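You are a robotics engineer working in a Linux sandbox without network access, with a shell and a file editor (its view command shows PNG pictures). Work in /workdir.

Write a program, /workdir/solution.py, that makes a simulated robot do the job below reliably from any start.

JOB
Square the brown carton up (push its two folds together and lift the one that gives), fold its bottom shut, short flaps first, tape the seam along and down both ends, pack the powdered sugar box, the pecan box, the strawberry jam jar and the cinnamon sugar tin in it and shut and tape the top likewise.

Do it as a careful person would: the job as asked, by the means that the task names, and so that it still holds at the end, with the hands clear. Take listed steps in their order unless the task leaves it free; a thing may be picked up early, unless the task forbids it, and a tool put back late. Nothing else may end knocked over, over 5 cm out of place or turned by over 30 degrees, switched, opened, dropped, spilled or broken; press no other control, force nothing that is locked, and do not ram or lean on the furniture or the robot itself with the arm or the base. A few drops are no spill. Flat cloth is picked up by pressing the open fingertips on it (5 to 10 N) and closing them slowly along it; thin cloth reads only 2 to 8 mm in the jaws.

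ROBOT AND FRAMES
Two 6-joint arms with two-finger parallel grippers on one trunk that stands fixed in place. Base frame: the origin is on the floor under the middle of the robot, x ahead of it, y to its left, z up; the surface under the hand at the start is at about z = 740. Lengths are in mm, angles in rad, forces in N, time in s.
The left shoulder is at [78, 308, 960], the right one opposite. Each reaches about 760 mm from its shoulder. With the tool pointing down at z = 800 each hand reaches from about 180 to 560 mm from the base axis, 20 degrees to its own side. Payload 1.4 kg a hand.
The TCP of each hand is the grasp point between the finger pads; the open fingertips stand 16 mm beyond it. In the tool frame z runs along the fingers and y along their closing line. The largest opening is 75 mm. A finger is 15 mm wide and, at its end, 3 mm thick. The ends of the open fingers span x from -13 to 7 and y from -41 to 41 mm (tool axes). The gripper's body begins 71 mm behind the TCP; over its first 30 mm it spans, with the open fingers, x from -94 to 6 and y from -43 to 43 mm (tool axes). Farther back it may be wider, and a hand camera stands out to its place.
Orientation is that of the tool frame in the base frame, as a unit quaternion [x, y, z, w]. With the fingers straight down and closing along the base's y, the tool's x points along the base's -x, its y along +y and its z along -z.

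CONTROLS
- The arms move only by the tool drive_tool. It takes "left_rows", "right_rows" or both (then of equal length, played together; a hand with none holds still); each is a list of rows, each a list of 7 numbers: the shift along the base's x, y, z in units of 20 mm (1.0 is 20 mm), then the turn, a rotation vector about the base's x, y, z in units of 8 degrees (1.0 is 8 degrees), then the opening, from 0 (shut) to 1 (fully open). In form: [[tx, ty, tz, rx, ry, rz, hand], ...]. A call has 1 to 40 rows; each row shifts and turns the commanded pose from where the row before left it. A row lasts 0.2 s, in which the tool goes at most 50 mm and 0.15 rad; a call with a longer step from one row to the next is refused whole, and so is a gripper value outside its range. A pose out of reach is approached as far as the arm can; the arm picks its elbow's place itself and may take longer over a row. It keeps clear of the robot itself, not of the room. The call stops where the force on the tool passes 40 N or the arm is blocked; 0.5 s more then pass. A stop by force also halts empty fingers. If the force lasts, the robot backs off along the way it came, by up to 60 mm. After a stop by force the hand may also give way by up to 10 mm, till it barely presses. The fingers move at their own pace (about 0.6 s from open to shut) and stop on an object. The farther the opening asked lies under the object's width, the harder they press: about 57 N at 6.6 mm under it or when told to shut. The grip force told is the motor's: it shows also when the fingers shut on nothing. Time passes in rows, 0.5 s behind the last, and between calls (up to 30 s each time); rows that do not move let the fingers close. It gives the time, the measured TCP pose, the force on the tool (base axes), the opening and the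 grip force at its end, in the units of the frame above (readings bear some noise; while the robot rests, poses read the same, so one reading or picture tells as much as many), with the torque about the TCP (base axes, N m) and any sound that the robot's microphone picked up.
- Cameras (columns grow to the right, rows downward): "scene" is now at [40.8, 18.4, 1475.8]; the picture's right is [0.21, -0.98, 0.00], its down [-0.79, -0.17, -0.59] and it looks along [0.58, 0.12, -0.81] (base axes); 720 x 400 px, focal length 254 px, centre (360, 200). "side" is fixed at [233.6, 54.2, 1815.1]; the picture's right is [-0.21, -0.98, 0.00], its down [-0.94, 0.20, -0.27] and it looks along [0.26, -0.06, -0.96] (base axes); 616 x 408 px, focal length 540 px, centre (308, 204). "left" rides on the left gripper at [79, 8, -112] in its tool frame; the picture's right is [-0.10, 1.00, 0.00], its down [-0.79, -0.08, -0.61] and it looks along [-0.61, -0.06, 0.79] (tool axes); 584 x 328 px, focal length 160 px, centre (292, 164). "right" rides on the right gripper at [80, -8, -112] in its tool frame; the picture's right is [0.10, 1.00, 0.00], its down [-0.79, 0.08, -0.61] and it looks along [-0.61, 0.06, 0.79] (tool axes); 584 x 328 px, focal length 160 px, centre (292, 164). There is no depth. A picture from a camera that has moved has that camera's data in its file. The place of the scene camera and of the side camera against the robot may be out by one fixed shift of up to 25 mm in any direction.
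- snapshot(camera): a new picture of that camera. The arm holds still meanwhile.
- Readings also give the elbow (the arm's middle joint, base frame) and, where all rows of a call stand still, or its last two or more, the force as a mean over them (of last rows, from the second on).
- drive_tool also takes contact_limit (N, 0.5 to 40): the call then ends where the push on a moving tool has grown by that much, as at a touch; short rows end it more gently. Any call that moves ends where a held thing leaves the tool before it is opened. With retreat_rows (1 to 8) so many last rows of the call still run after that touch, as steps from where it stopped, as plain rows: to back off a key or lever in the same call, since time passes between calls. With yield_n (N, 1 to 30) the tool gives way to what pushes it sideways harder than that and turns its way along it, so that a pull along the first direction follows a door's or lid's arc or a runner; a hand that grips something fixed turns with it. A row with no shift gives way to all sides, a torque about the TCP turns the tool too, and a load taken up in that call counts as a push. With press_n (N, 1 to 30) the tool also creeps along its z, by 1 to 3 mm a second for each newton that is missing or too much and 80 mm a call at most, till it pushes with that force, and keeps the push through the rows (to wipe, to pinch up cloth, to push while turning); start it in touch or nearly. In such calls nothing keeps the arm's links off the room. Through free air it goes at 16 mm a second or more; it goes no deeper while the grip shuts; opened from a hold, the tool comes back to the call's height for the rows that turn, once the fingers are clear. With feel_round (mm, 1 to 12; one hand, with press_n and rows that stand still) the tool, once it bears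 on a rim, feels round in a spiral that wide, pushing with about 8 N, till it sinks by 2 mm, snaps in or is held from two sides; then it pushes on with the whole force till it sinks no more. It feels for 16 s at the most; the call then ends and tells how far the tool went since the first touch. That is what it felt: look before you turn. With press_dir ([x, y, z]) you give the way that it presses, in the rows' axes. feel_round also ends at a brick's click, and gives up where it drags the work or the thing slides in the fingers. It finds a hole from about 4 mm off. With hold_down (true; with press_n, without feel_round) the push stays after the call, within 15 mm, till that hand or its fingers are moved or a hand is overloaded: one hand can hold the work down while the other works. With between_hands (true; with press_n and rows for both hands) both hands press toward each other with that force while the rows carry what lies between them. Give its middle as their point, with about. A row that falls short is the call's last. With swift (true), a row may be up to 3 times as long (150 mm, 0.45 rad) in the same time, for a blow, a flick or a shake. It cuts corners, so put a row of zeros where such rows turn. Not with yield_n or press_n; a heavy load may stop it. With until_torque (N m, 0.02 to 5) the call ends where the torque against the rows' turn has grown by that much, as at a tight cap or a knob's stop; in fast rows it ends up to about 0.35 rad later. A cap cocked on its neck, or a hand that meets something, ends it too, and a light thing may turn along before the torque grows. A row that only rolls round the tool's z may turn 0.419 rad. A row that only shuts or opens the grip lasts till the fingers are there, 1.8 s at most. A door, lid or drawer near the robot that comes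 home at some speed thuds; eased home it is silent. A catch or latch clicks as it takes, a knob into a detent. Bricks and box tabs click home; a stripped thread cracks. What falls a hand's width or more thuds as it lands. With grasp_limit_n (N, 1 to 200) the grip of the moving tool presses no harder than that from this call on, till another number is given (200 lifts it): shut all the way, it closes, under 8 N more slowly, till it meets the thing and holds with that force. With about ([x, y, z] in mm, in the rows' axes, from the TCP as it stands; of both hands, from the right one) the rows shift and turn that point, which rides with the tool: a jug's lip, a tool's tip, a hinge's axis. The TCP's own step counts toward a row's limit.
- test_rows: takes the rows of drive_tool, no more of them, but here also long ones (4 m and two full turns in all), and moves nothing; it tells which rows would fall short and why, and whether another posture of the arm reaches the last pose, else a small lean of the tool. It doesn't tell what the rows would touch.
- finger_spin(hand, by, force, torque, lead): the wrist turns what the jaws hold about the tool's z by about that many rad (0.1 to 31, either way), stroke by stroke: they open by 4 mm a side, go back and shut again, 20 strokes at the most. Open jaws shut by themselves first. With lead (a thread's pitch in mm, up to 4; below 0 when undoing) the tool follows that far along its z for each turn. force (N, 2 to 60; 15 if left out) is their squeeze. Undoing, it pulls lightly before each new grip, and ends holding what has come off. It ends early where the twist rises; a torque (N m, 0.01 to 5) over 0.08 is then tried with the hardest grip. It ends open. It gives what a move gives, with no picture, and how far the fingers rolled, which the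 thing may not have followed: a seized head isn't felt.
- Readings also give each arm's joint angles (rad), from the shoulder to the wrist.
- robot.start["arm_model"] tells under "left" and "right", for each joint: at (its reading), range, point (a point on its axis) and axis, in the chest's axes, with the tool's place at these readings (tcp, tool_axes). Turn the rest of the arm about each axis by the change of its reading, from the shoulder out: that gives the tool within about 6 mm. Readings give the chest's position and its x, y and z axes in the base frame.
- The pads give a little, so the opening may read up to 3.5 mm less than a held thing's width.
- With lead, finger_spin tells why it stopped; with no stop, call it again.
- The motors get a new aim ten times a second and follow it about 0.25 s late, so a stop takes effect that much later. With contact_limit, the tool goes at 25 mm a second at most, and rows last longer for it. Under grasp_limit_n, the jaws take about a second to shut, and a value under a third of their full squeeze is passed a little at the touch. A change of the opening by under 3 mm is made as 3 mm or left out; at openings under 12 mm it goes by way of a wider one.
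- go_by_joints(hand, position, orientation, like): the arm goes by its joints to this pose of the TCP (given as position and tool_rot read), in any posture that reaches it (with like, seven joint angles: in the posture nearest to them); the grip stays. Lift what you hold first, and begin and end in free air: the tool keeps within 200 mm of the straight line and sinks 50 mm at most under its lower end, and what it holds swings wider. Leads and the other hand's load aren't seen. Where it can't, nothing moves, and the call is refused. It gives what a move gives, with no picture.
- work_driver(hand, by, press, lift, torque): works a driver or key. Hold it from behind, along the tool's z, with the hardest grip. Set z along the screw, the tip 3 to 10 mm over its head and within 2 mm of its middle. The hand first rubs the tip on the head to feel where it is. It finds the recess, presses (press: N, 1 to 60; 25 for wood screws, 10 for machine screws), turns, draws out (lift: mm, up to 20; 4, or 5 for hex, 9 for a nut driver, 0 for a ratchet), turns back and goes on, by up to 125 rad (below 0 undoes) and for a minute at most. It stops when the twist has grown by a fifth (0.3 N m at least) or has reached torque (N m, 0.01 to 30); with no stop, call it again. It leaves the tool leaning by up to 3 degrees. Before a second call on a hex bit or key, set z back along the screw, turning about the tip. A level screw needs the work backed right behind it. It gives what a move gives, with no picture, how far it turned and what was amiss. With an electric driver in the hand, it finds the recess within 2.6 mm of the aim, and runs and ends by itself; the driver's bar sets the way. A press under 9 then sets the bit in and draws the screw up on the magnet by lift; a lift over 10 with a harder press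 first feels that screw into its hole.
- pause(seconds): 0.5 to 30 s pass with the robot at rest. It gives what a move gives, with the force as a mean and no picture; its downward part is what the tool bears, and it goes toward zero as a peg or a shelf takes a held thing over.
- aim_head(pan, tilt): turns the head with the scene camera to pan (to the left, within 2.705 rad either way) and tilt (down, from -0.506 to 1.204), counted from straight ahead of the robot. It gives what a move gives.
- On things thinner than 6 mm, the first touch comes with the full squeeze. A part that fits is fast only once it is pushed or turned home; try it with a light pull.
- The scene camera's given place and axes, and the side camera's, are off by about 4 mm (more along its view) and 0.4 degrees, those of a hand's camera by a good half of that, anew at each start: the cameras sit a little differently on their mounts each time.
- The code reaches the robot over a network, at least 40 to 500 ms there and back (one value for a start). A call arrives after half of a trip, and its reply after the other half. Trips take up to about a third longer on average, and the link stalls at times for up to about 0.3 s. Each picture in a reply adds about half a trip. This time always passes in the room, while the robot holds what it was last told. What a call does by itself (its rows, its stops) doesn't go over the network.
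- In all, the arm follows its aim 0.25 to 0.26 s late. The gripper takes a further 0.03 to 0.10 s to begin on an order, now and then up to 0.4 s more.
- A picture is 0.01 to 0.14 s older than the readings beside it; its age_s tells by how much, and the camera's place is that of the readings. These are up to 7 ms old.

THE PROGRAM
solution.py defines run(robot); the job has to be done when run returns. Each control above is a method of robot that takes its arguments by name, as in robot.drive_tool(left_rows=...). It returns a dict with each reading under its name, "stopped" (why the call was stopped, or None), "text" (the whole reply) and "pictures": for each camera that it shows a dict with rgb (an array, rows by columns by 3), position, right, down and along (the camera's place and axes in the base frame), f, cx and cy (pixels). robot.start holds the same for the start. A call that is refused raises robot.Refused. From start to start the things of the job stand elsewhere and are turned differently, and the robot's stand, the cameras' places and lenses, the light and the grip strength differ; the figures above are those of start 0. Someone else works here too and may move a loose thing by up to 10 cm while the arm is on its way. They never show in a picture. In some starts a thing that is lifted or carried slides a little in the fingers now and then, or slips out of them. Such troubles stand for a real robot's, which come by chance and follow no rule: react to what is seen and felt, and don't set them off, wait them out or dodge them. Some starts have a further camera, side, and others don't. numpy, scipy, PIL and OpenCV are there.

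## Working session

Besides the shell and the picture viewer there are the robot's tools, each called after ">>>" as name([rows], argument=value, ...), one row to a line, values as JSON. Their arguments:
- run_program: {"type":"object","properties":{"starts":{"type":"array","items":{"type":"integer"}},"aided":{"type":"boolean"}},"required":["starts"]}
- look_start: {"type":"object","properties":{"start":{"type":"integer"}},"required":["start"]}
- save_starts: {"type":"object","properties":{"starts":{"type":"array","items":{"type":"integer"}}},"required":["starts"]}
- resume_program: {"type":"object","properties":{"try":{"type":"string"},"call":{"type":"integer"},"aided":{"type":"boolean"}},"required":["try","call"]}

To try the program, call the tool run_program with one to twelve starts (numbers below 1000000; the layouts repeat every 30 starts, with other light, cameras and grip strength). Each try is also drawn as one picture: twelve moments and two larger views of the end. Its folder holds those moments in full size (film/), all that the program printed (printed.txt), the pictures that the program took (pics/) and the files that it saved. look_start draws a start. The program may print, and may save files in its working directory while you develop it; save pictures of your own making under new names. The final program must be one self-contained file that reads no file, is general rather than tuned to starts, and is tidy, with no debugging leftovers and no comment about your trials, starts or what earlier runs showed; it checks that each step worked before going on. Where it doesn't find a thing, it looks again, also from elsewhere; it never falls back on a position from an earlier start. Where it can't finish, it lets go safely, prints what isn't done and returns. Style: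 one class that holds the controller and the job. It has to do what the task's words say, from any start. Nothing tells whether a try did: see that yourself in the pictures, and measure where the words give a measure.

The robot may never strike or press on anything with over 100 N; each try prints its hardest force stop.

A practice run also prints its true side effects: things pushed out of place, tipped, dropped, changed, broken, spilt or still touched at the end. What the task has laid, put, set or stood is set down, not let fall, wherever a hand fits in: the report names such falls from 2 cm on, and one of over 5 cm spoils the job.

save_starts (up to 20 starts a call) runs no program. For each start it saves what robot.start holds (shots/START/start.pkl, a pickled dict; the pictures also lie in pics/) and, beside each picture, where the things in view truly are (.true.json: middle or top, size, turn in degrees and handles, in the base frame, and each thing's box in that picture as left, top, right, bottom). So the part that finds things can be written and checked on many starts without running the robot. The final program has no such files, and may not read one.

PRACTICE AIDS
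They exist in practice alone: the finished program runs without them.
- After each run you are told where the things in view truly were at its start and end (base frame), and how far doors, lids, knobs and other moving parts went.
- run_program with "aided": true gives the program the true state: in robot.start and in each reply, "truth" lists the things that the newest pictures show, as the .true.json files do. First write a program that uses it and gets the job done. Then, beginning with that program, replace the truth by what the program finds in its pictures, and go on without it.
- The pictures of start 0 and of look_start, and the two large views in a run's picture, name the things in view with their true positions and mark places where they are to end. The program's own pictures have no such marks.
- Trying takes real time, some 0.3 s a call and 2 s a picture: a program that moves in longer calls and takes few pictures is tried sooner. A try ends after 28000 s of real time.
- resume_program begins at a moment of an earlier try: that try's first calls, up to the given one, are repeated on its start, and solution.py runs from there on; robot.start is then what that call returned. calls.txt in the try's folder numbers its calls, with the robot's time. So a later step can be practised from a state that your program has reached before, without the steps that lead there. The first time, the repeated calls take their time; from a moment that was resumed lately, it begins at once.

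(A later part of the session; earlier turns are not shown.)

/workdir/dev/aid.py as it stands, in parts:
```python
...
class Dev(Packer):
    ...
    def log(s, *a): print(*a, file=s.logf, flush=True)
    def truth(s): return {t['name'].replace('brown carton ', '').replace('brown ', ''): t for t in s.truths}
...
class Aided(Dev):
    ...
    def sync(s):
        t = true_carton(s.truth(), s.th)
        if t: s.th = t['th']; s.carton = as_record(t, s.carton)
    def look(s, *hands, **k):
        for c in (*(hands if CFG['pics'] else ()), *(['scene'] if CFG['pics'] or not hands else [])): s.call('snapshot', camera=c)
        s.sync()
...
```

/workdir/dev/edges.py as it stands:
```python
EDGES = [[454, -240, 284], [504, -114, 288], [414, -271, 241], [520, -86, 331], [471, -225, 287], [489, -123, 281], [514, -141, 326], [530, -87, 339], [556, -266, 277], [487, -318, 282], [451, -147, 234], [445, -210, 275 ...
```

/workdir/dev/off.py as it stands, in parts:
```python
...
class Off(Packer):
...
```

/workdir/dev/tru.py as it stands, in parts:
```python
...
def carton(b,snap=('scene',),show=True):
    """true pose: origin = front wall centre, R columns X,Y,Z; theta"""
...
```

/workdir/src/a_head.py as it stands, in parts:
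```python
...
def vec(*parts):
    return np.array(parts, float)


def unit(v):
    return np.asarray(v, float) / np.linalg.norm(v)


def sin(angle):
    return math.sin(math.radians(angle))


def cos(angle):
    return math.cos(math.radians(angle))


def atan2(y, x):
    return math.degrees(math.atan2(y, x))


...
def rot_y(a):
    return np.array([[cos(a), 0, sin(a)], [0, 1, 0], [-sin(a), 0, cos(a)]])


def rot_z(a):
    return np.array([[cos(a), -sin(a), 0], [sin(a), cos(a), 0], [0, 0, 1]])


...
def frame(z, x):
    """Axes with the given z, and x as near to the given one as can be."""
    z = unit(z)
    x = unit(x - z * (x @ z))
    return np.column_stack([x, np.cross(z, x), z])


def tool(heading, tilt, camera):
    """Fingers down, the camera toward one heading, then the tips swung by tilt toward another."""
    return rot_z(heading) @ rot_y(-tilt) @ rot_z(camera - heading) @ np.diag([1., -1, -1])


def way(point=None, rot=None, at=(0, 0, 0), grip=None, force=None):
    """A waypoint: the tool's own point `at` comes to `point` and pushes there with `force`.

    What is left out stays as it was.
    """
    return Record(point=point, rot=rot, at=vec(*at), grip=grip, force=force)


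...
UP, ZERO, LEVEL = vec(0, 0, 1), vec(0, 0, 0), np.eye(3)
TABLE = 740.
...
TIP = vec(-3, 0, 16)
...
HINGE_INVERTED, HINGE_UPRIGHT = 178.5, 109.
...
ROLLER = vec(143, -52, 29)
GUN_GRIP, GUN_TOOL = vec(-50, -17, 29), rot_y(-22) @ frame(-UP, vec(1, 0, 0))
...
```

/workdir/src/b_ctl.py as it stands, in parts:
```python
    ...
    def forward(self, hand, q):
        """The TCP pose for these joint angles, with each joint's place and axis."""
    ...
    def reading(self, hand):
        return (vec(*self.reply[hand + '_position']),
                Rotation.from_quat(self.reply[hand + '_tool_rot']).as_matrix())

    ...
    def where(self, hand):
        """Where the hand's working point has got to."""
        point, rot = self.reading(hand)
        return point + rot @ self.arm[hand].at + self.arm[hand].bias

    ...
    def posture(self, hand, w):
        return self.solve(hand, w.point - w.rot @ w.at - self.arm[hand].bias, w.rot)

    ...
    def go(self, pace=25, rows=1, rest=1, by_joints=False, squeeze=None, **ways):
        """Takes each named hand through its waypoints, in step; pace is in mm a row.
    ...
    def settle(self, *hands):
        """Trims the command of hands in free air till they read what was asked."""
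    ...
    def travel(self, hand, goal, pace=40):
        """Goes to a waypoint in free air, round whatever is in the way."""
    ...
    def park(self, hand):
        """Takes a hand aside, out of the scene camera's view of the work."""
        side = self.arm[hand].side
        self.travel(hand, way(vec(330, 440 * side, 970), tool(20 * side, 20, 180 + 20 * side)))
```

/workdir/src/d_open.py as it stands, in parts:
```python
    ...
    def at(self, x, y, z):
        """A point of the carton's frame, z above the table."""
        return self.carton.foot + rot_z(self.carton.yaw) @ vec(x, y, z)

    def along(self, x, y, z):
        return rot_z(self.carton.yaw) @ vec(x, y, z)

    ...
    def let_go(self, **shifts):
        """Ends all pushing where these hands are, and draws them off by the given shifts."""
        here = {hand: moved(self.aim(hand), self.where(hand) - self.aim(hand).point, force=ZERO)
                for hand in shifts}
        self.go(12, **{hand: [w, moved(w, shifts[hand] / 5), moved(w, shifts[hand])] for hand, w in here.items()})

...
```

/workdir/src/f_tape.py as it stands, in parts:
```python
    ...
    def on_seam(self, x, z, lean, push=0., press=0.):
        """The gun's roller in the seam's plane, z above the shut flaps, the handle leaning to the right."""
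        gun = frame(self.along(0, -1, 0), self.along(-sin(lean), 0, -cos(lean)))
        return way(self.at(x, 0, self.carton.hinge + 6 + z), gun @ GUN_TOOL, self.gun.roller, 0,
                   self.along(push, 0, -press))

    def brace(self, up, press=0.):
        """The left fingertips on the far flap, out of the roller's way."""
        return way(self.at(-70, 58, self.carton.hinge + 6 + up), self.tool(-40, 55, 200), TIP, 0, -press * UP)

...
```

```bash
cd /workdir; cat src/e_flaps.py src/f_tape.py src/g_flip.py src/z_main.py; cat dev/aid.py; cat tools/mk2.sh tools/lg.sh tools/lt.sh
```

```text
    # ------------------------------------------------------------------ folding the flaps

    def on_short_flap(self, side, angle, grip=OPEN, out=0., push=1.):
        """The right hand astride a short flap's crease, its inner finger bearing on the flap.

        While the flap is steep the finger's sloping back cams its edge over, so that the push is
        mostly downward and the light carton stays put.
        """
        inward = vec(-side, 0, 0)
        up_flap, off_flap = (inward * sin(angle) + UP * cos(angle),
                             UP * sin(angle) - inward * cos(angle))
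        if angle < 45:
            tip = up_flap * FLAP - unit(inward + UP) * 18
        else:
            tip = up_flap * np.interp(angle, (45, 90), (FLAP - 18, 56))
        tip = vec(side * LENGTH / 2, -30, self.carton.hinge) + tip + off_flap * 3.5 + UP * out
        lean = np.interp(angle, (58, 112), (36, 0))
        rot = rot_y(-side * lean) @ tool(90, np.interp(angle, (45, 130), (14 - 7 * side, 3)), -90)
        slant = np.interp(angle, (0, 55, 90), (16, 20, 0))
        force = (inward * sin(slant) - UP * cos(slant)) * push * np.interp(
            angle, (0, 20, 45, 70, 100, 160), (3.3, 4, 6.5, 7.5, 4, 1.5))
        return way(self.at(*tip), rot_z(self.carton.yaw) @ rot, (-3, side * (grip / 2 + 1.5), 16), grip,
                   self.along(*force))

    def fold_short(self, side):
        """Folds a short flap far into the carton, so that it springs back to level."""
        name = 'right' if side > 0 else 'left'
        start = self.carton.flaps[name]
        self.travel('right', self.on_short_flap(side, start, out=35, push=0))
        self.settle('right')
        self.look('right')
        self.go(6, right=self.on_short_flap(side, start, push=0))
        for part in ((12, 25), (35, 45, 60), (75, 95)):
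            self.go(5, right=[self.on_short_flap(side, max(a, start)) for a in part])
        if side * (self.where('right') - self.aim('right').point) @ self.along(1, 0, 0) > 18:
            self.let_go(right=UP * 70)
        else:
            self.go(4, right=[self.on_short_flap(side, a, grip) for a, grip in ((120, 56), (140, 44), (160, 26))])
            self.go(6, right=[self.on_short_flap(side, 140, 42), self.on_short_flap(side, 117, 54, push=0)])
            self.go(12, right=[self.on_short_flap(side, 80, 54, 35, 0), self.on_short_flap(side, 45, 54, 55, 0)])
            self.carton.flaps[name] = 92
        self.look()

    def fold_shorts(self):
        """Folds first the flap whose push squares the carton; lying in it, that one keeps it square."""
        sides = dict(left=-1, right=1)
        for name in sorted(sides, key=lambda name: sides[name] * (90.5 - self.carton.shear)):
            for _ in range(3):
                if self.carton.flaps[name] < 78:
                    self.fold_short(sides[name])
            if self.carton.flaps[name] < 72:
                raise RuntimeError(f'the {name} short flap does not stay down')

    def on_long_flap(self, side, angle, back=0., lift=0., grip=0., press=0.):
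        """The left fingers round the left end of a long flap that is folded by this angle."""
        fold = rot_x(side * angle)
        point = vec(-88 - back, side * WIDTH / 2, self.carton.hinge + 4 + lift) + fold @ vec(0, 0, 50)
        return way(self.at(*point), rot_z(self.carton.yaw) @ fold @ tool(0, 82, 180), grip=grip, force=-press * UP)

    def presser(self, y, up, press=0., grip=0., x=77.):
        """The right hand's farther fingertip on the right end of the long flaps."""
        rot = self.tool(100, 16, 195) if x < 100 else self.tool(75, 38, 215)
        side = np.sign(rot[:, 1] @ self.along(0, 1, 0))
        return way(self.at(x, y, self.carton.hinge + 6 + up), rot, (-3, side * grip / 2, 16), grip, -press * UP)

    def keeper(self, up, press=0., back=0.):
        """The left fingertips on both long flaps, astride the seam."""
        return way(self.at(-60 - back, 0, self.carton.hinge + 6 + up), self.tool(0, 49, 180), (7, 0, 16), 30,
                   -press * UP)

    def roll_long(self, side, press):
        """Pinches a long flap and rolls it over as far as the lower finger lets it."""
        name = 'far' if side > 0 else 'near'
        start = self.carton.flaps[name]
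        self.travel('left', self.on_long_flap(side, start, 60, grip=40))
        self.settle('left')
        self.look('left')
        self.go(10, left=self.on_long_flap(side, start, grip=40))
        self.go(rows=4, left=way(grip=0), squeeze=200)
        self.go(10, left=[self.on_long_flap(side, a, press=press) for a in np.linspace(start, 74, 7)])
        self.carton.flaps[name] = 74

    def leave_long(self, side):
        self.go(rows=4, left=self.on_long_flap(side, 72, 0, 3, 16))
        self.go(10, left=self.on_long_flap(side, 72, 55, 3, 16))

    def fold_longs(self):
        """Folds both long flaps, the right hand holding each in turn, and leaves the left one on both."""
        self.roll_long(1, 4.5)
        self.look()
        if not self.carton.hinge or self.carton.flaps['far'] < 55:
            raise RuntimeError('the far long flap does not fold')
        self.travel('right', self.presser(10, 55, x=125))
        self.go(10, right=[self.presser(20, 38), self.presser(20, 14), self.presser(20, 14, 5)])
        self.leave_long(1)
        self.go(5, right=self.presser(20, 0, 11))
        self.carton.flaps['far'] = 88
        self.roll_long(-1, 1.5)
        self.go(6, right=[self.presser(23, 34, 5), *(self.presser(23, 34, 5, grip) for grip in (14, 28, 42))], rows=2)
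        self.go(6, right=self.presser(21, 14, 10, 42))
        self.leave_long(-1)
        self.go(5, right=self.presser(21, 0, 16, 42))
        self.carton.flaps.update(near=88, far=88)
        self.go(12, left=[self.on_long_flap(-1, 72, 75, 40, 16), self.keeper(45, back=30), self.keeper(22)])
        self.look('left')
        self.go(5, left=self.keeper(0))
        self.go(rows=5, left=self.keeper(0, 9), right=self.presser(21, 0, 0, 42))
        self.go(12, right=[self.presser(21, 30, 0, 42), self.presser(0, 55, 0, 42, 125)])
        self.look()

    # ------------------------------------------------------------------ taping

    def on_gun(self, up, grip):
        """The right hand round the tape gun's handle, turned no farther than its wrist allows."""
        point = self.gun.foot + rot_z(self.gun.yaw) @ GUN_GRIP
        for skew in range(50):
            w = way(point, rot_z(self.gun.yaw + skew) @ GUN_TOOL, grip=grip, force=ZERO)
            if abs(self.posture('right', w)[0][5]) <= 113:
                break
        return moved(w, vec(-.08, .08, 1) * up, skew=skew)

    def fetch_gun(self):
        self.travel('right', self.on_gun(70, OPEN))
        self.settle('right')
        self.look_at(self.gun, 'right')
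        self.go(12, right=self.on_gun(0, OPEN))
        self.go(rows=5, right=way(grip=0), squeeze=200)
        self.gun.held, self.gun.grasp = True, self.on_gun(0, 0)
        axes = self.gun.grasp.rot @ GUN_TOOL.T
        foot = self.gun.grasp.point - axes @ GUN_GRIP
        self.load('right', [block(foot, axes, *part) for part in GUN_PARTS], (4.5, foot + axes @ vec(20, -5, 25)))
        self.gun.roller = (ROLLER - GUN_GRIP) @ GUN_TOOL
        self.go(12, right=moved(self.gun.grasp, vec(-10, 10, 130)))

    def return_gun(self):
        grasp = self.gun.grasp
        self.travel('right', moved(grasp, vec(-10, 10, 130)), 30)
        self.go(12, right=[moved(grasp, UP * 40), moved(grasp, UP * 6)])
        self.settle('right')
        self.go(3, right=moved(grasp, -2 * UP))
        self.load('right')
        self.go(rows=3, right=grasp)
        self.go(rows=4, right=way(grip=OPEN))
        self.go(15, right=moved(grasp, vec(-10, 10, 110), grip=OPEN))
        yaw = self.gun.yaw + grasp.skew
        self.gun.held, self.gun.yaw, self.gun.foot = False, yaw, grasp.point - rot_z(yaw) @ GUN_GRIP

    def on_seam(self, x, z, lean, push=0., press=0.):
        """The gun's roller in the seam's plane, z above the shut flaps, the handle leaning to the right."""
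        gun = frame(self.along(0, -1, 0), self.along(-sin(lean), 0, -cos(lean)))
        return way(self.at(x, 0, self.carton.hinge + 6 + z), gun @ GUN_TOOL, self.gun.roller, 0,
                   self.along(push, 0, -press))

    def brace(self, up, press=0.):
        """The left fingertips on the far flap, out of the roller's way."""
        return way(self.at(-70, 58, self.carton.hinge + 6 + up), self.tool(-40, 55, 200), TIP, 0, -press * UP)

    def lay_tape(self):
        """Rolls tape up the right end, along the seam and down the left end."""
        def roll(pace, *stops):
            self.go(pace, right=[self.on_seam(x + off, *rest) for x, *rest in stops])

        off = 0
        self.travel('right', self.on_seam(150, -46, 28), 30)
        self.settle('right')
        self.look('right')
        roll(6, (113, -46, 28))
        self.go(rows=5, rest=2, right=self.on_seam(113, -46, 28, -4.5))
        off = (self.where('right') - self.aim('right').point) @ self.along(1, 0, 0)
        roll(4, (115, -28, 28, -4.5), (115, -10, 28, -4.5))
        roll(3, (113, 6, 26, -1), (100, 15, 24), (88, 11, 22))
        roll(3, (88, 11, 22, 0, 6), (97, 11, 22, 0, 6))
        roll(6, (55, 11, 14, 0, 6), (15, 11, 12, 0, 6))
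        self.let_go(left=self.along(-15, 0, 25))
        self.go(10, left=[self.brace(28), self.brace(0), self.brace(0, 9)])
        roll(6, (-40, 11, -15, 0, 6), (-96, 11, -45, 0, 6))
        roll(3, (-104, 11, -50, 0, 1.5), (-120, 6, -56), (-116, -9, -56))
        roll(4, (-115, -9, -56, 3.8), (-115, -27, -56, 3.8), (-115, -46, -56, 3.8))
        roll(6, (-120, -46, -45), (-145, -38, -38))
        self.let_go(left=self.along(-20, 50, 40))
        self.park('left')
        roll(10, (-145, 55, -30))

    def tape(self):
        self.fetch_gun()
        self.lay_tape()
        self.return_gun()
        self.look()

    # ------------------------------------------------------------------ turning the carton over

    def on_ends(self, y, z, out=0., roll=0., squeeze=0.):
        """A fingertip of each hand on the carton's end walls; roll, 0 to 1, turns both with the carton."""
        dip = 52 - 14 * roll
        rot = frame(self.along(-sin(27), cos(27) * sin(dip), -cos(27) * cos(dip)), self.along(0, -cos(dip), -sin(dip)))
        finger = -np.sign(rot[:, 1] @ self.along(1, 0, 0)) * (OPEN / 2 + 3)
        return dict(
            left=way(self.at(-104 - out, y, z), self.tool(0, 60 + 8 * roll, 85 + 90 * roll), TIP, 0,
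                     self.along(squeeze, 0, 0)),
            right=way(self.at(104 + out, y, z), rot, (-3, finger, 16), OPEN, self.along(-squeeze, 0, 0)))

    def between(self, pace, *stages):
        self.go(pace, **{hand: [stage[hand] for stage in stages] for hand in HANDS})

    def take_ends(self, y, z, squeeze):
        for hand, w in self.on_ends(y, z + 50, 60).items():
            self.travel(hand, w)
        self.between(15, self.on_ends(y, z, 25))
        self.settle(*HANDS)
        self.look(*HANDS)
        self.between(5, self.on_ends(y, z))
        self.go(rows=6, **self.on_ends(y, z, squeeze=squeeze))

    def turn_over(self):
        """Lifts the carton between two fingertips, below its middle, so that it swings over."""
        self.take_ends(-25, 86, 5)
        for part in (((-30, 120, 0), (-40, 145, 0), (-50, 158, 0)), ((-55, 160, .3), (-55, 160, .6), (-55, 160, 1)),
                     ((-45, 140, 1), (-10, 126, 1)), ((25, 98, 1),)):
            self.between(6, *(self.on_ends(y, z, 0, roll, 5) for y, z, roll in part))
        self.go(rows=4, **self.on_ends(25, 98, 0, 1))
        self.between(8, self.on_ends(25, 102, 25, 1), self.on_ends(-20, 120, 60, 1))
        self.carton.hinge, self.carton.flaps = HINGE_UPRIGHT, dict(left=0, right=0, near=0, far=0)
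        for hand in HANDS:
            self.park(hand)
        self.look()

    # ------------------------------------------------------------------ the job

    def choose_spot(self):
        self.spot = Record(foot=vec(435, -225, TABLE), yaw=-55.)

    def prepare(self):
        for hand in HANDS:
            self.step(hand, UP * max(0, 970 - self.where(hand)[2]))
        self.go(40, by_joints=True, **{hand: way(vec(330, 440 * side, 970), tool(20 * side, 20, 180 + 20 * side))
                                       for hand, side in zip(HANDS, (1, -1))})
        self.survey()
        self.choose_spot()

    def steps(self):
        return [('find the things', self.prepare),
                ('slide the carton within reach', self.slide_flat),
                ('square the carton up', self.square_up),
                ('stand the carton up', lambda: self.stand_up(HINGE_INVERTED)),
                ('fold the short bottom flaps', self.fold_shorts),
                ('fold the long bottom flaps', self.fold_longs),
                ('tape the bottom', self.tape),
                ('turn the carton over', self.turn_over),
                ('fold the short top flaps', self.fold_shorts),
                ('fold the long top flaps', self.fold_longs),
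                ('tape the top', self.tape)]

    def work(self):
        steps = self.steps()
        for k, (name, step) in enumerate(steps):
            try:
                step()
            except (RuntimeError, self.robot.Refused) as trouble:
                print(f'Stopped: {trouble}. Not done:', '; '.join(name for name, _ in steps[k:]))
                return


def run(robot):
    Packer(robot).work()


# ======================= practice harness (never part of the final program)
import pickle, glob, sys, time, os, json
np.set_printoptions(precision=0, suppress=True, linewidth=200)
CFG = dict(stop=None, pics=True, vision=False)
NAMES = {'powdered sugar box': 'sugar', 'pecan box': 'pecan', 'strawberry jam jar': 'jar', 'cinnamon sugar tin': 'tin'}
def true_carton(T, th0=2.):
    """R, O (front wall centre), theta, flap angles by true name"""
    th = th0
    for k, f in (('left wall', lambda v: v), ('right wall', lambda v: v), ('back wall', lambda v: 180 - v)):
        if k in T: th = f(T[k]['now']); break
    u = vec(cos(th), 0, sin(th)); n = vec(-sin(th), 0, cos(th))
    W = {'front': vec(0, 0, 0), 'left': vec(-100, 0, 1.9) + 70 * u + 1.9 * n, 'right': vec(100, 0, 1.9) + 70 * u - 1.9 * n, 'back': vec(0, 0, 3.8) + 140 * u}
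    M = []; Q = []
    if 'carton' in T and T['carton']['size'][2] < 10: M.append(vec(0, 0, 0)); Q.append(T['carton']['centre'])
    for w, c in W.items():
        if w + ' wall' in T: M.append(c); Q.append(T[w + ' wall']['centre'])
        for e, s in (('bottom', -1), ('top', 1)):
            t = T.get(f'{w} {e} flap')
            if t: M.append(c + vec(0, s * (55.6 if w in ('front', 'back') else 51.8), 0)); Q.append(t['pivot'])
    if len(M) < 3: return None
    M = np.array(M); Q = np.array(Q, float)
    if np.linalg.svd(M - M.mean(0))[1][1] < 20: return None
    R = Rotation.align_vectors(Q - Q.mean(0), M - M.mean(0))[0].as_matrix(); O = Q.mean(0) - R @ M.mean(0)
    return dict(R=R, O=O, th=th, c=O + R @ (vec(0, 0, 1.9) + 70 * u), W={w: O + R @ c for w, c in W.items()}, fl={k[:-5]: t['now'] for k, t in T.items() if 'flap' in k})
def as_record(t, old=None):
    R, th = t['R'], t['th']
    if abs(R[2, 1]) > .7:
        X = R[:, 0] * np.sign(-R[1, 0]); yaw = atan2(X[1], X[0]); C = rot_z(yaw); end = 'top' if R[2, 1] > 0 else 'bottom'
        loc = {w: C.T @ (p - t['c']) for w, p in t['W'].items()}
        who = dict(left=min(loc, key=lambda w: loc[w][0]), right=max(loc, key=lambda w: loc[w][0]), near=min(loc, key=lambda w: loc[w][1]), far=max(loc, key=lambda w: loc[w][1]))
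        d = loc[who['far']] - loc[who['near']]
        fl = {k: t['fl'].get(f'{w} {end}', old.flaps[k] if old is not None and old.hinge else 0) for k, w in who.items()}
        return Record(foot=vec(*t['c'][:2], TABLE), yaw=yaw, shear=atan2(d[1], d[0]), hinge=HINGE_INVERTED if t['c'][2] > 835 else HINGE_UPRIGHT, flaps=fl)
    X = R[:, 0] * np.sign(-R[1, 0]); low = min(('front', 'back'), key=lambda w: t['W'][w][2])
    return Record(foot=vec(*t['W'][low][:2], TABLE), yaw=atan2(X[1], X[0]), shear=th, hinge=0, flaps={})
class Dev(Packer):
    def __init__(s, robot):
        super().__init__(robot); s.n = 0; s.k = 0; s.th = 2.; s.T = {}; s.t0 = time.time()
        if robot.start['t'] > 0:
            for f in sorted(glob.glob('/workdir/runs/*/marks.json'), reverse=True):
                hit = [m for m in json.load(open(f)) if -.01 < robot.start['t'] - m[0] < 6 and np.abs(vec(*m[1], *m[2]) - vec(*robot.start['left_position'], *robot.start['right_position'])).max() < 3]
                if hit: s.__dict__.update(pickle.load(open(f[:-10] + f'state{hit[-1][3]}.pkl', 'rb'))); s.k = CFG.get('k', s.k); break
            else: raise SystemExit(f'no state {robot.start["t"]} {robot.start["left_position"]} {robot.start["right_position"]}')
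        for a in s.arm.values():
            if not isinstance(a.cargo, list): a.cargo = []; a.outline = []
        s.logf = open('log.txt', 'w'); s.marks = []; s.shots = []; s.truths = robot.start.get('truth') or []
    def log(s, *a): print(*a, file=s.logf, flush=True)
    def truth(s): return {t['name'].replace('brown carton ', '').replace('brown ', ''): t for t in s.truths}
    def state(s):
        t = true_carton(s.truth(), s.th)
        if not t: return ''
        s.th = t['th']; r = as_record(t); R = t['R']; tilt = max(min(abs(R[2, i]), np.sqrt(max(0, 1 - R[2, i] ** 2))) for i in range(3))
        return f"| c {t['c'][0]:.0f},{t['c'][1]:.0f},{t['c'][2] - 740:.0f} yaw {r.yaw:.0f} th {r.shear:.0f} " + (f"up {np.round(R[2] * 100).astype(int).tolist()} " if tilt > .015 else '') + ' '.join(f"{k[0]}{k.split()[1][0].upper()}={v:.0f}" for k, v in sorted(t['fl'].items(), key=lambda x: x[0].split()[::-1]) if abs(v) > 1.5)
    def felt(s, h):
        a = s.arm[h]; q = s.joints(h); qc = s.solve(h, *a.command)[0]; f, sag = s.lag(h, q, np.radians(a.push) * STIFFNESS)
        tau = STIFFNESS * np.radians(qc - q - a.trim - a.slack * f - sag)
        if a.weight: tau = tau - s.torques(h, q, UP * a.weight[0], a.weight[1])
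        J = np.array([s.torques(h, q, e, a.at) for e in LEVEL]); W = 1 / (STIFFNESS * np.radians(f))
        return np.linalg.lstsq((J * W).T, tau * W, rcond=None)[0]
    def call(s, control, **kw):
        r = super().call(control, **kw); s.n += 1
        if r.get('truth') is not None: s.truths = r['truth']
        f = sys._getframe(1)
        while f.f_code.co_name in ('play', 'go', 'step', 'call', 'picture'): f = f.f_back
        who = f.f_code.co_name + (':' + f.f_back.f_code.co_name if f.f_code.co_name in ('travel', 'settle', 'park') else f':{f.f_lineno - f.f_code.co_firstlineno}')
        if control == 'snapshot':
            s.shots.append(dict(n=s.n, cam=kw['camera'], who=who, step=s.k, truth=s.truth(), pic={k: v for k, v in r['pictures'][kw['camera']].items() if k != 'rgb'}, carton=pickle.loads(pickle.dumps(s.carton)),
                                q={h: s.joints(h) for h in HANDS}, arm={h: pickle.loads(pickle.dumps(s.arm[h])) for h in HANDS}, read={h: s.reading(h) for h in HANDS}, w={h: s.width(h) for h in HANDS}, head=s.reply.get('head pan, tilt')))
        if control == 'drive_tool':
            C = rot_z(s.carton.yaw) if s.carton else LEVEL; o = ''
            for h in HANDS:
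                if h + '_rows' in kw and not who.startswith('travel') or r['stopped']:
                    p = C.T @ (s.where(h) - s.carton.foot) if s.carton else s.where(h)
                    o += f"{h[0]}({p[0]:.0f},{p[1]:.0f},{p[2]:.0f}) e{C.T @ (s.where(h) - s.aim(h).point)} F{np.round(C.T @ s.felt(h), 0)} w{s.width(h):.0f} ".replace('. ', ' ').replace('.]', ']').replace('  ', ' ').replace('[ ', '[').replace('-0 ', '0 ').replace('-0]', '0]')
            g = s.truth().get('red tape gun')
            if g and s.gun and s.gun.held and o and s.carton:
                G = s.reading('right')[1] @ GUN_TOOL.T; u = unit(vec(*g['handles'][0]) - g['centre']); u0 = unit(vec(-94, -17, 0))
                G = Rotation.align_vectors([u, G[:, 2]], [u0, UP], [10, 1])[0].as_matrix(); t = true_carton(s.truth(), s.th); c = as_record(t) if t else s.carton
                o += f"R{rot_z(c.yaw).T @ (g['centre'] + G @ (ROLLER - vec(0, 0, 29)) - c.foot) - UP * (c.hinge + 6)} ".replace('.', '')
            extra = [l[:170] for l in r['text'].split('\n') if not l.startswith(('t:', 'left_', 'right_', 'chest', 'head', 'left joints', 'right joints', 'stop'))] + ([r['stopped'][:110]] if r['stopped'] else [])
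            if not who.startswith('settle') or extra: s.log(f"#{s.n} {who} {o}{s.state()}", *[' >>' + e for e in extra if e])
        return r
    def mark(s):
        st = {k: v for k, v in s.__dict__.items() if k not in ('robot', 'reply', 'logf', 'marks', 'shots', 'truths', 'shapes', 't0')}
        pickle.dump(st, open(f'state{s.n}.pkl', 'wb')); r = s.reply
        s.marks.append([r['t'], list(r['left_position']), list(r['right_position']), s.n]); json.dump(s.marks, open('marks.json', 'w')); pickle.dump(s.shots, open('shots.pkl', 'wb'))
    def choose(s, hand, options, *a, **k):
        b = super().choose(hand, options, *a, **k); f = sys._getframe(1)
        if not any(k in g.f_code.co_name for g in (f, f.f_back) for k in ('rate_', 'better_')): s.log(f'   {f.f_code.co_name} {b[0]:.0f} {b[1]}')
        return b
    def work(s):
        steps = s.steps(); out = []
        try:
            while s.k < len(steps) and s.k != CFG['stop']:
                name, step = steps[s.k]; s.log(f'== {s.k} {name} (call {s.n})'); out.append(f'{s.k}@{s.n}')
                step(); s.k += 1; s.mark()
        except RuntimeError as e: print('FAILED', e); s.log('FAILED', e)
        finally: pickle.dump(s.shots, open('shots.pkl', 'wb'))
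        print(*out, f'end@{s.n} real {time.time() - s.t0:.0f}s', s.state())
class Aided(Dev):
    def survey(s):
        s.call('aim_head', pan=-.25, tilt=.95); s.call('snapshot', camera='scene'); s.sync(); T = s.truth()
        s.things = {v: Record(foot=vec(*T[k]['centre'][:2], T[k]['foot_top_z'][0]), yaw=T[k]['yaw'], size=vec(*T[k]['size']), held=False) for k, v in NAMES.items()}
        s.tray = Record(foot=vec(*np.mean([t.foot[:2] for t in s.things.values()], 0), TABLE), yaw=s.things['pecan'].yaw, size=vec(204, 204, 13), held=False)
        s.edge = float(EDGES[int(np.argmin(np.linalg.norm(np.array(EDGES)[:, :2] - s.carton.foot[:2], axis=1)))][2])
        s.go(40, by_joints=True, right=way(vec(400, -540, 960), tool(-20, 15, 160))); s.call('snapshot', camera='right'); g = s.truth()['red tape gun']
        s.gun = Record(foot=vec(*g['centre'][:2], TABLE), yaw=g['yaw'], held=False); s.log('gun', s.gun); s.call('snapshot', camera='scene')
    def sync(s):
        t = true_carton(s.truth(), s.th)
        if t: s.th = t['th']; s.carton = as_record(t, s.carton)
    def look(s, *hands, **k):
        for c in (*(hands if CFG['pics'] else ()), *(['scene'] if CFG['pics'] or not hands else [])): s.call('snapshot', camera=c)
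        s.sync()
    def look_at(s, thing, hand):
        if CFG['pics']: s.call('snapshot', camera=hand)
        T = s.truth()
        if thing is s.gun:
            g = T.get('red tape gun')
            if g: thing.foot = vec(*g['centre'][:2], TABLE); thing.yaw = g['yaw']; s.log('   gun', thing.foot, thing.yaw, 'skew', s.on_gun(0, 0).skew)
        for k, v in NAMES.items():
            if s.things[v] is thing and k in T: thing.foot = vec(*T[k]['centre'][:2], T[k]['foot_top_z'][0]); thing.yaw = T[k]['yaw']
def run(robot):
    (Dev if CFG['vision'] else Aided)(robot).work()
#!/bin/bash
# mk2.sh [python statement for CFG] [extra files]
cd /workdir; cfg="$1"; shift; cat src/*.py dev/edges.py dev/aid.py "$@" > solution.py; echo "CFG.update($cfg)" >> solution.py; python3 -m pyflakes solution.py 2>/dev/null | grep -v "imported but\|redefinition"; python3 -c "import ast;ast.parse(open('solution.py').read())"
#!/bin/bash
# lg.sh run start from to : log lines of calls from..to without travels
awk -v a=${3:-0} -v b=${4:-99999} '/^#/{n=substr($1,2)+0} n>=a&&n<=b' /workdir/runs/$1_start$2/log.txt | grep -v "travel:[a-z_]* |[^>]*$" | cut -c1-${5:-190}
#!/bin/bash
/workdir/tools/lg.sh $1 $2 $3 $4 200 | sed 's/ c / /; s/yaw //; s/[blrf]B=\(9[01]\|8[89]\) //g; s/ w22//; s/e\[[^]]*\] //g; s/roll:[0-9] r([^)]*) //; s/heard: //; s/ th 8[6-9]//; s/,126 / /; s/  */ /g; s/\[ /[/g' | cut -c1-${5:-130}
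```

```bash
cd /workdir; cat dev/x2.py; echo ----; cat dev/x3.py; echo ----; cat dev/s5.py; tools/lt.sh 079 0 117 157 | head -50
```

```text
class Aided(Aided):
    def fix(s):
        s.sync(); g = s.truth().get('red tape gun')
        G = s.reading('right')[1] @ GUN_TOOL.T; u = unit(vec(*g['handles'][0]) - g['centre']); u0 = unit(vec(-94, -17, 0))
        G = Rotation.align_vectors([u, G[:, 2]], [u0, UP], [10, 1])[0].as_matrix()
        s.arm['right'].bias = s.arm['right'].bias + g['centre'] + G @ (ROLLER - vec(0, 0, 29)) - s.where('right')
    def lay_tape(self):
        def roll(pace, *stop):
            self.fix(); self.go(pace, rest=0, right=self.on_seam(*stop))
            if self.reply['stopped'] or np.linalg.norm(self.carton.foot - c0) > 35: raise RuntimeError('moved')
            return 'rip' in self.reply['text'].replace('grip', '')
        c0 = self.carton.foot
        self.travel('right', self.on_seam(150, -46, 28), 30); self.settle('right'); self.look('right')
        roll(6, 125, -46, 28); roll(4, 115, -46, 28)
        for f in (.5, 1, 1.5, 2, 2.5, 3, 3.5, 4):
            if roll(4, 115, -46, 28, -f): break
        for z in range(-40, 3, 6): roll(4, 115, z, 28, -f - .3)
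        roll(4, 112, 8, 26, -1); roll(4, 100, 20, 24); roll(4, 70, 18, 22); roll(4, 70, 11, 22)
        for f in (1, 2, 3, 4): roll(4, 70, 11, 22, 0, f)
        for x in (76, 82, 88, 93, 85, 75, 65, 55, 45, 35, 25, 15): roll(4, x, 11, 14 + x / 10, 0, 4)
        self.look('right')
        self.let_go(left=self.along(-15, 0, 25))
        self.go(10, left=[self.brace(28), self.brace(0), self.brace(0, 8)])
        for x in range(0, -91, -15): roll(5, x, 11, x * .45, 0, 4)
        roll(3, -97, 11, -45, 0, 3)
        self.look('right')
        roll(4, -97, 20, -48); roll(5, -130, 15, -52); roll(5, -130, -25, -56); roll(4, -115, -25, -56)
        for f in (1, 2, 2.5): roll(4, -115, -25, -56, f)
        self.look('right')
        for z in (-19, -13, -7, -13, -19, -25, -31, -37, -43, -49, -55, -61): roll(4, -115, z, -56, 2.8)
        self.look('right')
        raise RuntimeError('end')
----
FARTHEST_LEAD = 300
class Aided(Aided):
    def fetch_gun(s):
        def rep(t):
            r = s.reply; s.log('   ', t, 'ft', s.carton and rot_z(s.carton.yaw).T @ r['left_ft_force'], 'q', np.round(s.joints('left') - s.arm['left'].q, 1).tolist(), r['text'].split('\n')[-1][:150])
        s.call('pause', seconds=.5); rep('0'); s.sync()
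        a = s.arm['left']; w = s.aim('left')
        for F, pn in ((11, 8), (13, 10), (15, 12), (17, 14)):
            rows = [s.row('left', a.q, a.grip, -UP * f, a.at) for f in (F - 1, F, F, F, F)]
            s.call('drive_tool', left_rows=rows, press_n=pn, press_dir=[0, 0, -1], hold_down=True); rep(F); s.log('   lead', np.linalg.norm(a.command[0] - s.reading('left')[0]))
            s.call('pause', seconds=1); rep('p')
        super().fetch_gun(); rep('gun')
    def lay_tape(self):
        def roll(pace, *stop):
            self.fix(); self.go(pace, rest=0, right=self.on_seam(*stop))
            if self.reply['stopped'] or np.linalg.norm(self.carton.foot - c0) > 35: raise RuntimeError('moved')
            return 'rip' in self.reply['text'].replace('grip', '')
        c0 = self.carton.foot
        self.travel('right', self.on_seam(150, -46, 28), 30); self.settle('right'); self.look('right')
        roll(6, 125, -46, 28); roll(4, 115, -46, 28)
        for f in (2, 3, 3.5, 4, 4.5, 5, 5.5, 6):
            if roll(4, 115, -46, 28, -f): break
        for z in range(-40, 3, 6): roll(4, 115, z, 28, -f - .3)
        raise RuntimeError('end')
----
exec(open('/workdir/dev/off.py').read())
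st=int(sys.argv[1]); P=Off(st,verbose='v' in sys.argv[2])
if len(sys.argv)>3: x,y,a=map(float,sys.argv[3].split(',')); P.spot=Record(foot=vec(x,y,TABLE),yaw=a)
P.carton=Record(foot=P.spot.foot,yaw=P.spot.yaw,shear=90,hinge=HINGE_INVERTED,flaps=dict(left=0,right=0,near=0,far=0))
for name,step in P.steps()[4:]:
    print(name); step()
 gun [509. -581. 740.] 13.0 skew 8
#123 fetch_gun:4 r(306,-169,28) F[0 0 0] w75 | 440,-259 -57 bT=3 fT=6
#124 fetch_gun:5 r(313,-168,29) F[-1 0 0] | 440,-259 -57 bT=3 fT=6
#125 fetch_gun:11 r(296,-169,163) F[-1 -1 0] | 440,-259 -57 bT=3 fT=6
#133 F[0 0 -1] | 440,-259 -57 fT=6
#134 lay_tape:10 r(102,-2,141) F[-4 0 0] | 443,-252 -55 fT=4 >>rip
#135 F[-4 1 0] | 440,-248,130 -55 up [4, -100, 0] fT=4
#136 F[0 0 -1] | 442,-249 -55 fT=3
#137 F[0 0 -5] | 442,-249 -55 fT=3
#138 F[-1 1 -6] | 442,-249 -55 fT=3 >>snap, rip
#139 let_go:4 l(-75,-8,215) F[0 0 0] w30 | 442,-249 -55 fT=2
#140 lay_tape:17 l(-77,54,188) F[4 -1 -13] w0 | 442,-249 -55 bT=2
#141 F[-1 -1 -5] | 442,-249 -55 bT=2 >>rip, rip, rip, rip, rip
#142 F[-1 -1 -4] | 442,-249 -55 bT=2 >>rip, rip
#143 F[1 0 -1] | 442,-249 -55 bT=2
#144 F[0 -1 -6] | 442,-249 -55 bT=2
#145 F[0 0 -1] | 442,-249 -55 bT=2 >>rip
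#146 let_go:4 l(-113,97,215) F[1 0 -2] w0 | 442,-249 -55 bT=2
#148 F[-1 -2 2] | 442,-249 -55 rB=90
#149 travel:return_gun | 442,-249 -55 bT=2 >>snap
#151 return_gun:3 r(310,-170,38) F[0 1 -1] | 442,-249 -55 bT=2
#153 return_gun:5 r(309,-168,31) F[0 0 0] | 442,-249 -55 bT=2
#154 return_gun:7 r(308,-169,30) F[-1 0 1] | 442,-249 -55 bT=2
#155 return_gun:8 r(304,-170,29) F[0 0 0] w75 | 442,-249 -55 bT=2
#156 return_gun:9 r(293,-171,140) F[0 0 0] w75 | 442,-249 -55 bT=2
== 7 turn the carton over (call 157)
```

```bash
cd /workdir; cat dev/off.py | head -60; cat > /tmp/a.py <<'E'
exec(open('/workdir/dev/off.py').read())
P=Off(0,verbose=False)
np.set_printoptions(precision=0,suppress=True,linewidth=200)
for spot in ((440,-250,-57),(435,-225,-55),(440,-200,-70),(470,-225,-55)):
  print(spot)
  for hinge in (HINGE_INVERTED,HINGE_UPRIGHT):
    P.carton=Record(foot=vec(*spot[:2],TABLE),yaw=spot[2],shear=90,hinge=hinge,flaps=dict(left=90,right=90,near=90,far=90))
    for tilt in (22,40):
      GT=rot_y(-tilt) @ frame(-UP, vec(1, 0, 0)); roller=(ROLLER-GUN_GRIP)@GT
      o=''
      for x,z,lean in ((115,-46,28),(0,11,0),(-115,-46,-56),(-115,-46,-70)):
        gun=frame(P.along(0,-1,0),P.along(-sin(lean),0,-cos(lean)))
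        w=way(P.at(x,0,hinge+6+z),gun@GT,roller,0)
        q,m=P.posture('right',w); pl=P.forward('right',q)[2]
        if x<0: o+=f' q{q} m{m:.0f} wrist{pl[4]}'
        else: o+=f' m{m:.0f}'
      print('  ',hinge,tilt,o)
E
python3 /tmp/a.py
```

```text
"""offline: a Packer on an ideal robot in one of the saved layouts"""
import sys,glob,json,pickle,time
sys.path.insert(0,'/workdir/dev')
import lays
exec(''.join(open(f).read() for f in sorted(glob.glob('/workdir/src/*.py'))))
exec(open('/workdir/dev/edges.py').read())
np.set_printoptions(precision=0,suppress=True,linewidth=200)
NAMES={'powdered sugar box':'sugar','pecan box':'pecan','strawberry jam jar':'jar','cinnamon sugar tin':'tin'}
class Fake:
    Refused=KeyError
    def __init__(s,st): s.start=pickle.load(open(f'/workdir/shots/{st}/start.pkl','rb'))
class Off(Packer):
    def __init__(s,st,verbose=False):
        super().__init__(Fake(st)); L=lays.layout(st); s.verbose=verbose
        s.carton=Record(foot=L['O'],yaw=L['Y'],shear=2,hinge=0,flaps={}); s.edge=EDGES[st][2]
        s.things={NAMES[k]:Record(foot=vec(*t['centre'][:2],744),yaw=t['yaw'],size=vec(*t['size']),held=False) for k,t in L['items'].items()}
        s.tray=Record(foot=L['tray'][0],yaw=L['tray'][1],size=vec(204,204,13),held=False)
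        G=json.load(open('/workdir/dev/guns.json')) if glob.glob('/workdir/dev/guns.json') else {}
        g=L['gun'] or (str(st) in G and (vec(*G[str(st)][:2],740),G[str(st)][2])) or (vec(s.edge+215,L['O'][1]-340,740),8); s.gun=Record(foot=g[0],yaw=g[1],held=False); s.choose_spot()
        for h in HANDS: sd=s.arm[h].side; s.arm[h].q=s.posture(h,way(vec(330,440*sd,970),tool(20*sd,20,180+20*sd)))[0]
    def where(s,h): return s.aim(h).point
    def settle(s,*a): pass
    def look(s,*a,**k): pass
    def look_at(s,*a,**k): pass
    def take_over(s,h):
        if not hasattr(s.arm[h],'q'): super().take_over(h)
    def play(s,plan,rest,squeeze):
        f=sys._getframe(1)
        while f.f_code.co_name in ('play','go','step'): f=f.f_back
        trav=f.f_code.co_name=='travel'
        if trav: f=f.f_back
        n=len(next(iter(plan.values()))); mg={h:99 for h in plan}; cl={h:(99,'') for h in plan}; hh=99
        for i in sorted({*range(0,n,2),n-1}):
            for h,st in plan.items(): a=s.arm[h]; a.q,a.grip,a.force,a.at=st[i]
            for h in plan:
                a=s.arm[h]; mg[h]=min(mg[h],s.rate(h,[s.aim(h)])); o=HANDS[h=='left']
                cl[h]=min(cl[h],min((s.clearance(h,a.q,a.grip,[b]),f'room{j}') for j,b in enumerate(s.room(False,s.gun if 'gun' in f.f_code.co_name else None)) if j),(s.clearance(h,a.q,a.grip,s.room(False)[:1],25)+5,'table'),(s.clearance(h,a.q,a.grip,s.carton_blocks() if trav else s.plates(),0 if trav else 30),'carton'),(s.clearance(h,a.q,a.grip,s.hand_blocks(o)),'hand'))
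        bad=any(mg[h]<4 or cl[h][0]<6 for h in plan)
        if s.verbose or bad: print(f"   {f.f_code.co_name}:{f.f_lineno-f.f_code.co_firstlineno}{'T' if trav else ''} n{n}",*[f'{h[0]} ik {mg[h]:.0f} {cl[h][1]} {cl[h][0]:.0f};' for h in plan])
        return True
    def plates(s):
        c=s.carton
        if not c.hinge: return [block(ZERO,LEVEL,(0,0,0),(1,1,1))]
        A=rot_z(c.yaw); top=c.hinge+6+FLAP*max(0,cos(max(c.flaps['near'],c.flaps['far'])))
        return [block(c.foot,A,(-102,g*70,0),(102,g*74,top)) for g in (1,-1)]+[block(c.foot,A,(g*100,-70,0),(g*104,70,c.hinge+2)) for g in (1,-1)]
(440, -250, -57)
   178.5 22  m14 m39 q[ 73.  -8. 140. -20. -57. -39.] m20 wrist[ 139.  -39. 1073.] q[ 79.   8. 143. -43. -66. -55.] m17 wrist[ 117.   -5. 1013.]
   178.5 40  m-30 m27 q[ 73.   4. 116.  26. -64. -10.] m24 wrist[ 154.    8. 1094.] q[ 79.  17. 115.  22. -76. -11.] m12 wrist[ 130.   45. 1026.]
   109.0 22  m22 m41 q[ 73.   4. 149. -41. -57. -39.] m11 wrist[ 139.  -39. 1004.] q[ 79.  25. 146. -63. -66. -55.] m14 wrist[117.  -5. 943.]
   109.0 40  m-15 m37 q[ 73.  10. 126.  10. -64. -10.] m24 wrist[ 154.    8. 1025.] q[ 79.  26. 121.   7. -76. -11.] m12 wrist[130.  45. 956.]
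(435, -225, -55)
   178.5 22  m17 m40 q[ 76.  -6. 138. -19. -58. -38.] m22 wrist[ 127.  -25. 1073.] q[ 82.  10. 140. -41. -67. -54.] m20 wrist[ 104.    8. 1013.]
   178.5 40  m-25 m27 q[ 76.   6. 112.  29. -65.  -8.] m23 wrist[ 140.   23. 1094.] q[ 81.  20. 111.  27. -76.  -8.] m12 wrist[ 115.   59. 1026.]
   109.0 22  m22 m40 q[ 76.   6. 146. -39. -58. -38.] m14 wrist[ 127.  -25. 1004.] q[ 82.  26. 143. -60. -67. -54.] m17 wrist[104.   8. 943.]
   109.0 40  m-10 m37 q[ 76.  13. 122.  13. -65.  -8.] m23 wrist[ 140.   23. 1025.] q[ 81.  29. 117.  12. -76.  -8.] m12 wrist[115.  59. 956.]
(440, -200, -70)
   178.5 22  m31 m43 q[ 70.  18. 109.  -7. -66. -30.] m22 wrist[ 194.   73. 1073.] q[ 74.  30. 108. -22. -73. -47.] m15 wrist[ 180.  111. 1013.]
   178.5 40  m18 m30 q[ 69.  35.  70.  58. -68.  11.] m20 wrist[ 220.  116. 1094.] q[ 72.  54.  54.  76. -77.  19.] m11 wrist[ 204.  157. 1025.]
   109.0 22  m31 m34 q[ 70.  26. 116. -21. -66. -30.] m22 wrist[ 194.   73. 1004.] q[ 74.  40. 111. -35. -73. -47.] m15 wrist[180. 111. 943.]
   109.0 40  m27 m40 q[ 69.  38.  82.  44. -68.  11.] m20 wrist[ 220.  116. 1025.] q[ 72.  57.  63.  63. -77.  19.] m11 wrist[204. 157. 956.]
(470, -225, -55)
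   178.5 22  m9 m37 q[ 70.  -3. 137. -24. -52. -42.] m23 wrist[ 162.  -25. 1073.] q[ 76.  12. 139. -46. -61. -58.] m21 wrist[ 139.    8. 1013.]
   178.5 40  m-38 m23 q[ 70.   7. 113.  18. -61. -18.] m27 wrist[ 175.   23. 1094.] q[ 76.  19. 115.   6. -73. -25.] m15 wrist[ 150.   59. 1026.]
   109.0 22  m18 m45 q[ 70.   9. 145. -44. -52. -42.] m15 wrist[ 162.  -25. 1004.] q[ 76.  28. 142. -65. -61. -58.] m18 wrist[139.   8. 943.]
   109.0 40  m-23 m34 q[ 70.  14. 123.   2. -61. -18.] m27 wrist[ 175.   23. 1025.] q[ 76.  28. 121.  -9. -73. -25.] m15 wrist[150.  59. 956.]
```

```bash
cd /workdir; cat > dev/x4.py <<'E'
class Aided(Aided):
    def fix(s):
        s.sync(); g = s.truth().get('red tape gun')
        if not g: return
        G = s.reading('right')[1] @ GUN_TOOL.T; u = unit(vec(*g['handles'][0]) - g['centre']); u0 = unit(vec(-94, -17, 0))
        G = Rotation.align_vectors([u, G[:, 2]], [u0, UP], [10, 1])[0].as_matrix()
        s.arm['right'].bias = s.arm['right'].bias + g['centre'] + G @ (ROLLER - vec(0, 0, 29)) - s.where('right')
        x = rot_z(s.carton.yaw).T @ G[:, 0]; s.tl = atan2(-x[0], -x[2])
    def lay_tape(self):
        def roll(pace, *stop, **k):
            self.fix(); self.go(pace, rest=0, right=self.on_seam(*stop), **k)
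            if self.reply['stopped'] or np.linalg.norm(self.carton.foot - c0) > 35: raise RuntimeError('moved')
            return 'rip' in self.reply['text'].replace('grip', '')
        c0 = self.carton.foot
        self.travel('right', self.on_seam(80, 45, 22), 30); self.settle('right'); self.look('right', 'left')
        roll(6, 80, 25, 22); roll(4, 85, 11, 22)
        for f in (2, 4, 5): roll(4, 85, 11, 22, 0, f)
        for x in (92, 96, 80, 60, 40, 20): roll(4, x, 11, 10 + x / 8, 0, 5)
        self.look('right', 'left')
        self.let_go(left=self.along(-15, 0, 25))
        self.go(10, left=[self.brace(28), self.brace(0), self.brace(0, 8)])
        for x in range(0, -91, -18): roll(5, x, 11, x * .5, 0, 5)
        roll(3, -96, 11, -50, 0, 4)
        self.look('right', 'left')
        roll(4, -96, 22, -55); roll(5, -130, 15, -62); roll(5, -130, -12, -66); roll(4, -120, -12, -66); roll(4, -115, -12, -66)
        self.log('lean', self.tl)
        self.go(left=way(force=self.along(-1, 0, -8)))
        for f in (2, 3, 3.5, 4, 4.5, 5):
            if roll(4, -115, -12, -66, f): break
        self.look('right', 'left')
        for z in (-20, -28, -36, -44, -50): roll(4, -115, z, -66, f + .3)
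        self.log('lean', self.tl)
        roll(4, -116, -48, -66); roll(6, -135, -40, -60)
        self.look('right', 'left')
        self.let_go(left=self.along(-20, 50, 40)); self.park('left')
        roll(10, -145, 55, -30)
        self.travel('right', self.on_seam(150, -46, 28), 30); self.settle('right')
        back = lambda x, f: way(self.at(x, 0, self.carton.hinge - 30), self.tool(0, 62, 180), TIP, 0, self.along(f, 0, 0))
        self.travel('left', back(-150, 0)); self.settle('left'); self.look('left', 'right')
        self.go(5, left=back(-104, 0))
        roll(6, 125, -46, 28); roll(4, 115, -46, 28)
        for f in (1, 2, 3, 3.5, 4, 4.5, 5, 6):
            if roll(4, 115, -46, 28, -f, left=way(force=self.along(f, 0, 0))): break
        for z in range(-38, 3, 8): roll(4, 115, z, 28, -f - .5)
        self.go(left=way(force=ZERO), right=way(force=ZERO))
        self.let_go(left=self.along(-50, 0, 10), right=self.along(30, 0, 10))
        self.look('right', 'left')
        raise RuntimeError('end')
E
tools/mk2.sh "stop=7,pics=True" dev/x4.py
```

```text
(no output)
```

>>> resume_program(try="079_start0", call=117, aided=true)

```text
start 0: the program ran to its end; ended at 339 s after 50 calls; force stops 0; side effects: brunch carton back bottom is still touched; gc gun is still touched; picture: runs/083_start0/film.png
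truly, at the start (base frame, mm): brown carton middle [454.0, -240.0, 742.0], turned -102.0 degrees; powdered sugar box middle [575.0, 171.0, 762.0], turned -152.0 degrees; brown carton inside top [405.0, -230.0, 813.0], turned -102.0 degrees; pecan box middle [491.0, 125.0, 760.0], turned -152.0 degrees; strawberry jam jar middle [622.0, 85.0, 766.0], turned -152.0 degrees; cinnamon sugar tin middle [538.0, 39.0, 764.0], turned -152.0 degrees; brown carton front bottom flap middle [364.0, -221.0, 742.0], turned to 0.0 degrees (shut 90.0, open 0.0); brown carton left bottom flap middle [374.0, -193.0, 748.0], turned to 0.0 degrees (shut 90.0, open 0.0); brown carton back bottom flap middle [335.0, -358.0, 751.0], turned to 0.0 degrees (shut 90.0, open 0.0); brown carton left wall middle [460.0, -211.0, 748.0], turned to 2.0 degrees (shut 90.0, open 0.0); brown carton back wall middle [424.0, -377.0, 751.0], turned to 178.0 degrees (shut 90.0, open 0.0); brown carton left top flap middle [545.0, -229.0, 748.0], turned to 0.0 degrees (shut 90.0, open 0.0); brown carton front top flap middle [543.0, -260.0, 742.0], turned to 0.0 degrees (shut 90.0, open 0.0); yellow napkin middle [486.0, 499.0, 764.0], its own corners [[453.0, 529.0, 741.0], [474.0, 381.0, 745.0], [515.0, 525.0, 799.0], [494.0, 623.0, 729.0]], 22% lying open; brown carton back top flap middle [514.0, -396.0, 751.0], turned to 0.0 degrees (shut 90.0, open 0.0); red tape gun middle [509.0, -581.0, 769.0], turned 13.0 degrees
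truly, at the end (base frame, mm): brown carton middle [469.0, -307.0, 867.0], turned -25.0 degrees; powdered sugar box middle [575.0, 171.0, 762.0], turned -152.0 degrees; brown carton inside top [500.0, -242.0, 916.0], turned -25.0 degrees; pecan box middle [491.0, 125.0, 760.0], turned -152.0 degrees; strawberry jam jar middle [622.0, 85.0, 766.0], turned -152.0 degrees; cinnamon sugar tin middle [538.0, 39.0, 764.0], turned -152.0 degrees; red tape gun middle [300.0, -138.0, 1022.0], turned -36.0 degrees; brown carton left bottom flap middle [442.0, -217.0, 918.0], turned to 90.0 degrees (shut 90.0, open 0.0); brown carton back bottom flap middle [521.0, -212.0, 922.0], turned to 90.3 degrees (shut 90.0, open 0.0); brown carton left wall middle [411.0, -200.0, 866.0], turned to 87.2 degrees (shut 90.0, open 0.0); brown carton back wall middle [537.0, -180.0, 867.0], turned to 92.8 degrees (shut 90.0, open 0.0); brown carton front bottom flap middle [484.0, -275.0, 922.0], turned to 90.0 degrees (shut 90.0, open 0.0); brown carton right bottom flap middle [563.0, -271.0, 919.0], turned to 90.0 degrees (shut 90.0, open 0.0); brown carton left top flap middle [411.0, -200.0, 779.0], turned to 0.0 degrees (shut 90.0, open 0.0); brown carton back top flap middle [536.0, -182.0, 775.0], turned to 2.6 degrees (shut 90.0, open 0.0); toppings tray middle [556.0, 106.0, 746.0], turned -152.0 degrees
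truly, parts that move: brown carton front bottom flap turns from 90 (shut) to 0 (open) degrees: 0 at the start, 0 to 90.3 on the way, 90 at the end; brown carton left bottom flap turns from 90 (shut) to 0 (open) degrees: 0 at the start, 0 to 90.1 on the way, 90 at the end; brown carton back bottom flap turns from 90 (shut) to 0 (open) degrees: 0 at the start, 0 to 90.3 on the way, 90.3 at the end; brown carton left wall turns from 90 (shut) to 0 (open) degrees: 2 at the start, 2 to 87.2 on the way, 87.2 at the end; brown carton back wall turns from 90 (shut) to 0 (open) degrees: 178 at the start, 92.8 to 178 on the way, 92.8 at the end; brown carton left top flap turns from 90 (shut) to 0 (open) degrees: 0 at the start, 0 to 0 on the way, 0 at the end; brown carton front top flap turns from 90 (shut) to 0 (open) degrees: 0 at the start, 0 to 6.3 on the way, 1.4 at the end; brown carton back top flap turns from 90 (shut) to 0 (open) degrees: 0 at the start, 0 to 4.3 on the way, 2.6 at the end
FAILED moved
6@117 end@167 real 67s | c 503,-244,127 yaw -26 th 87 bB=90 fB=90 lB=90 rB=90 bT=3
```

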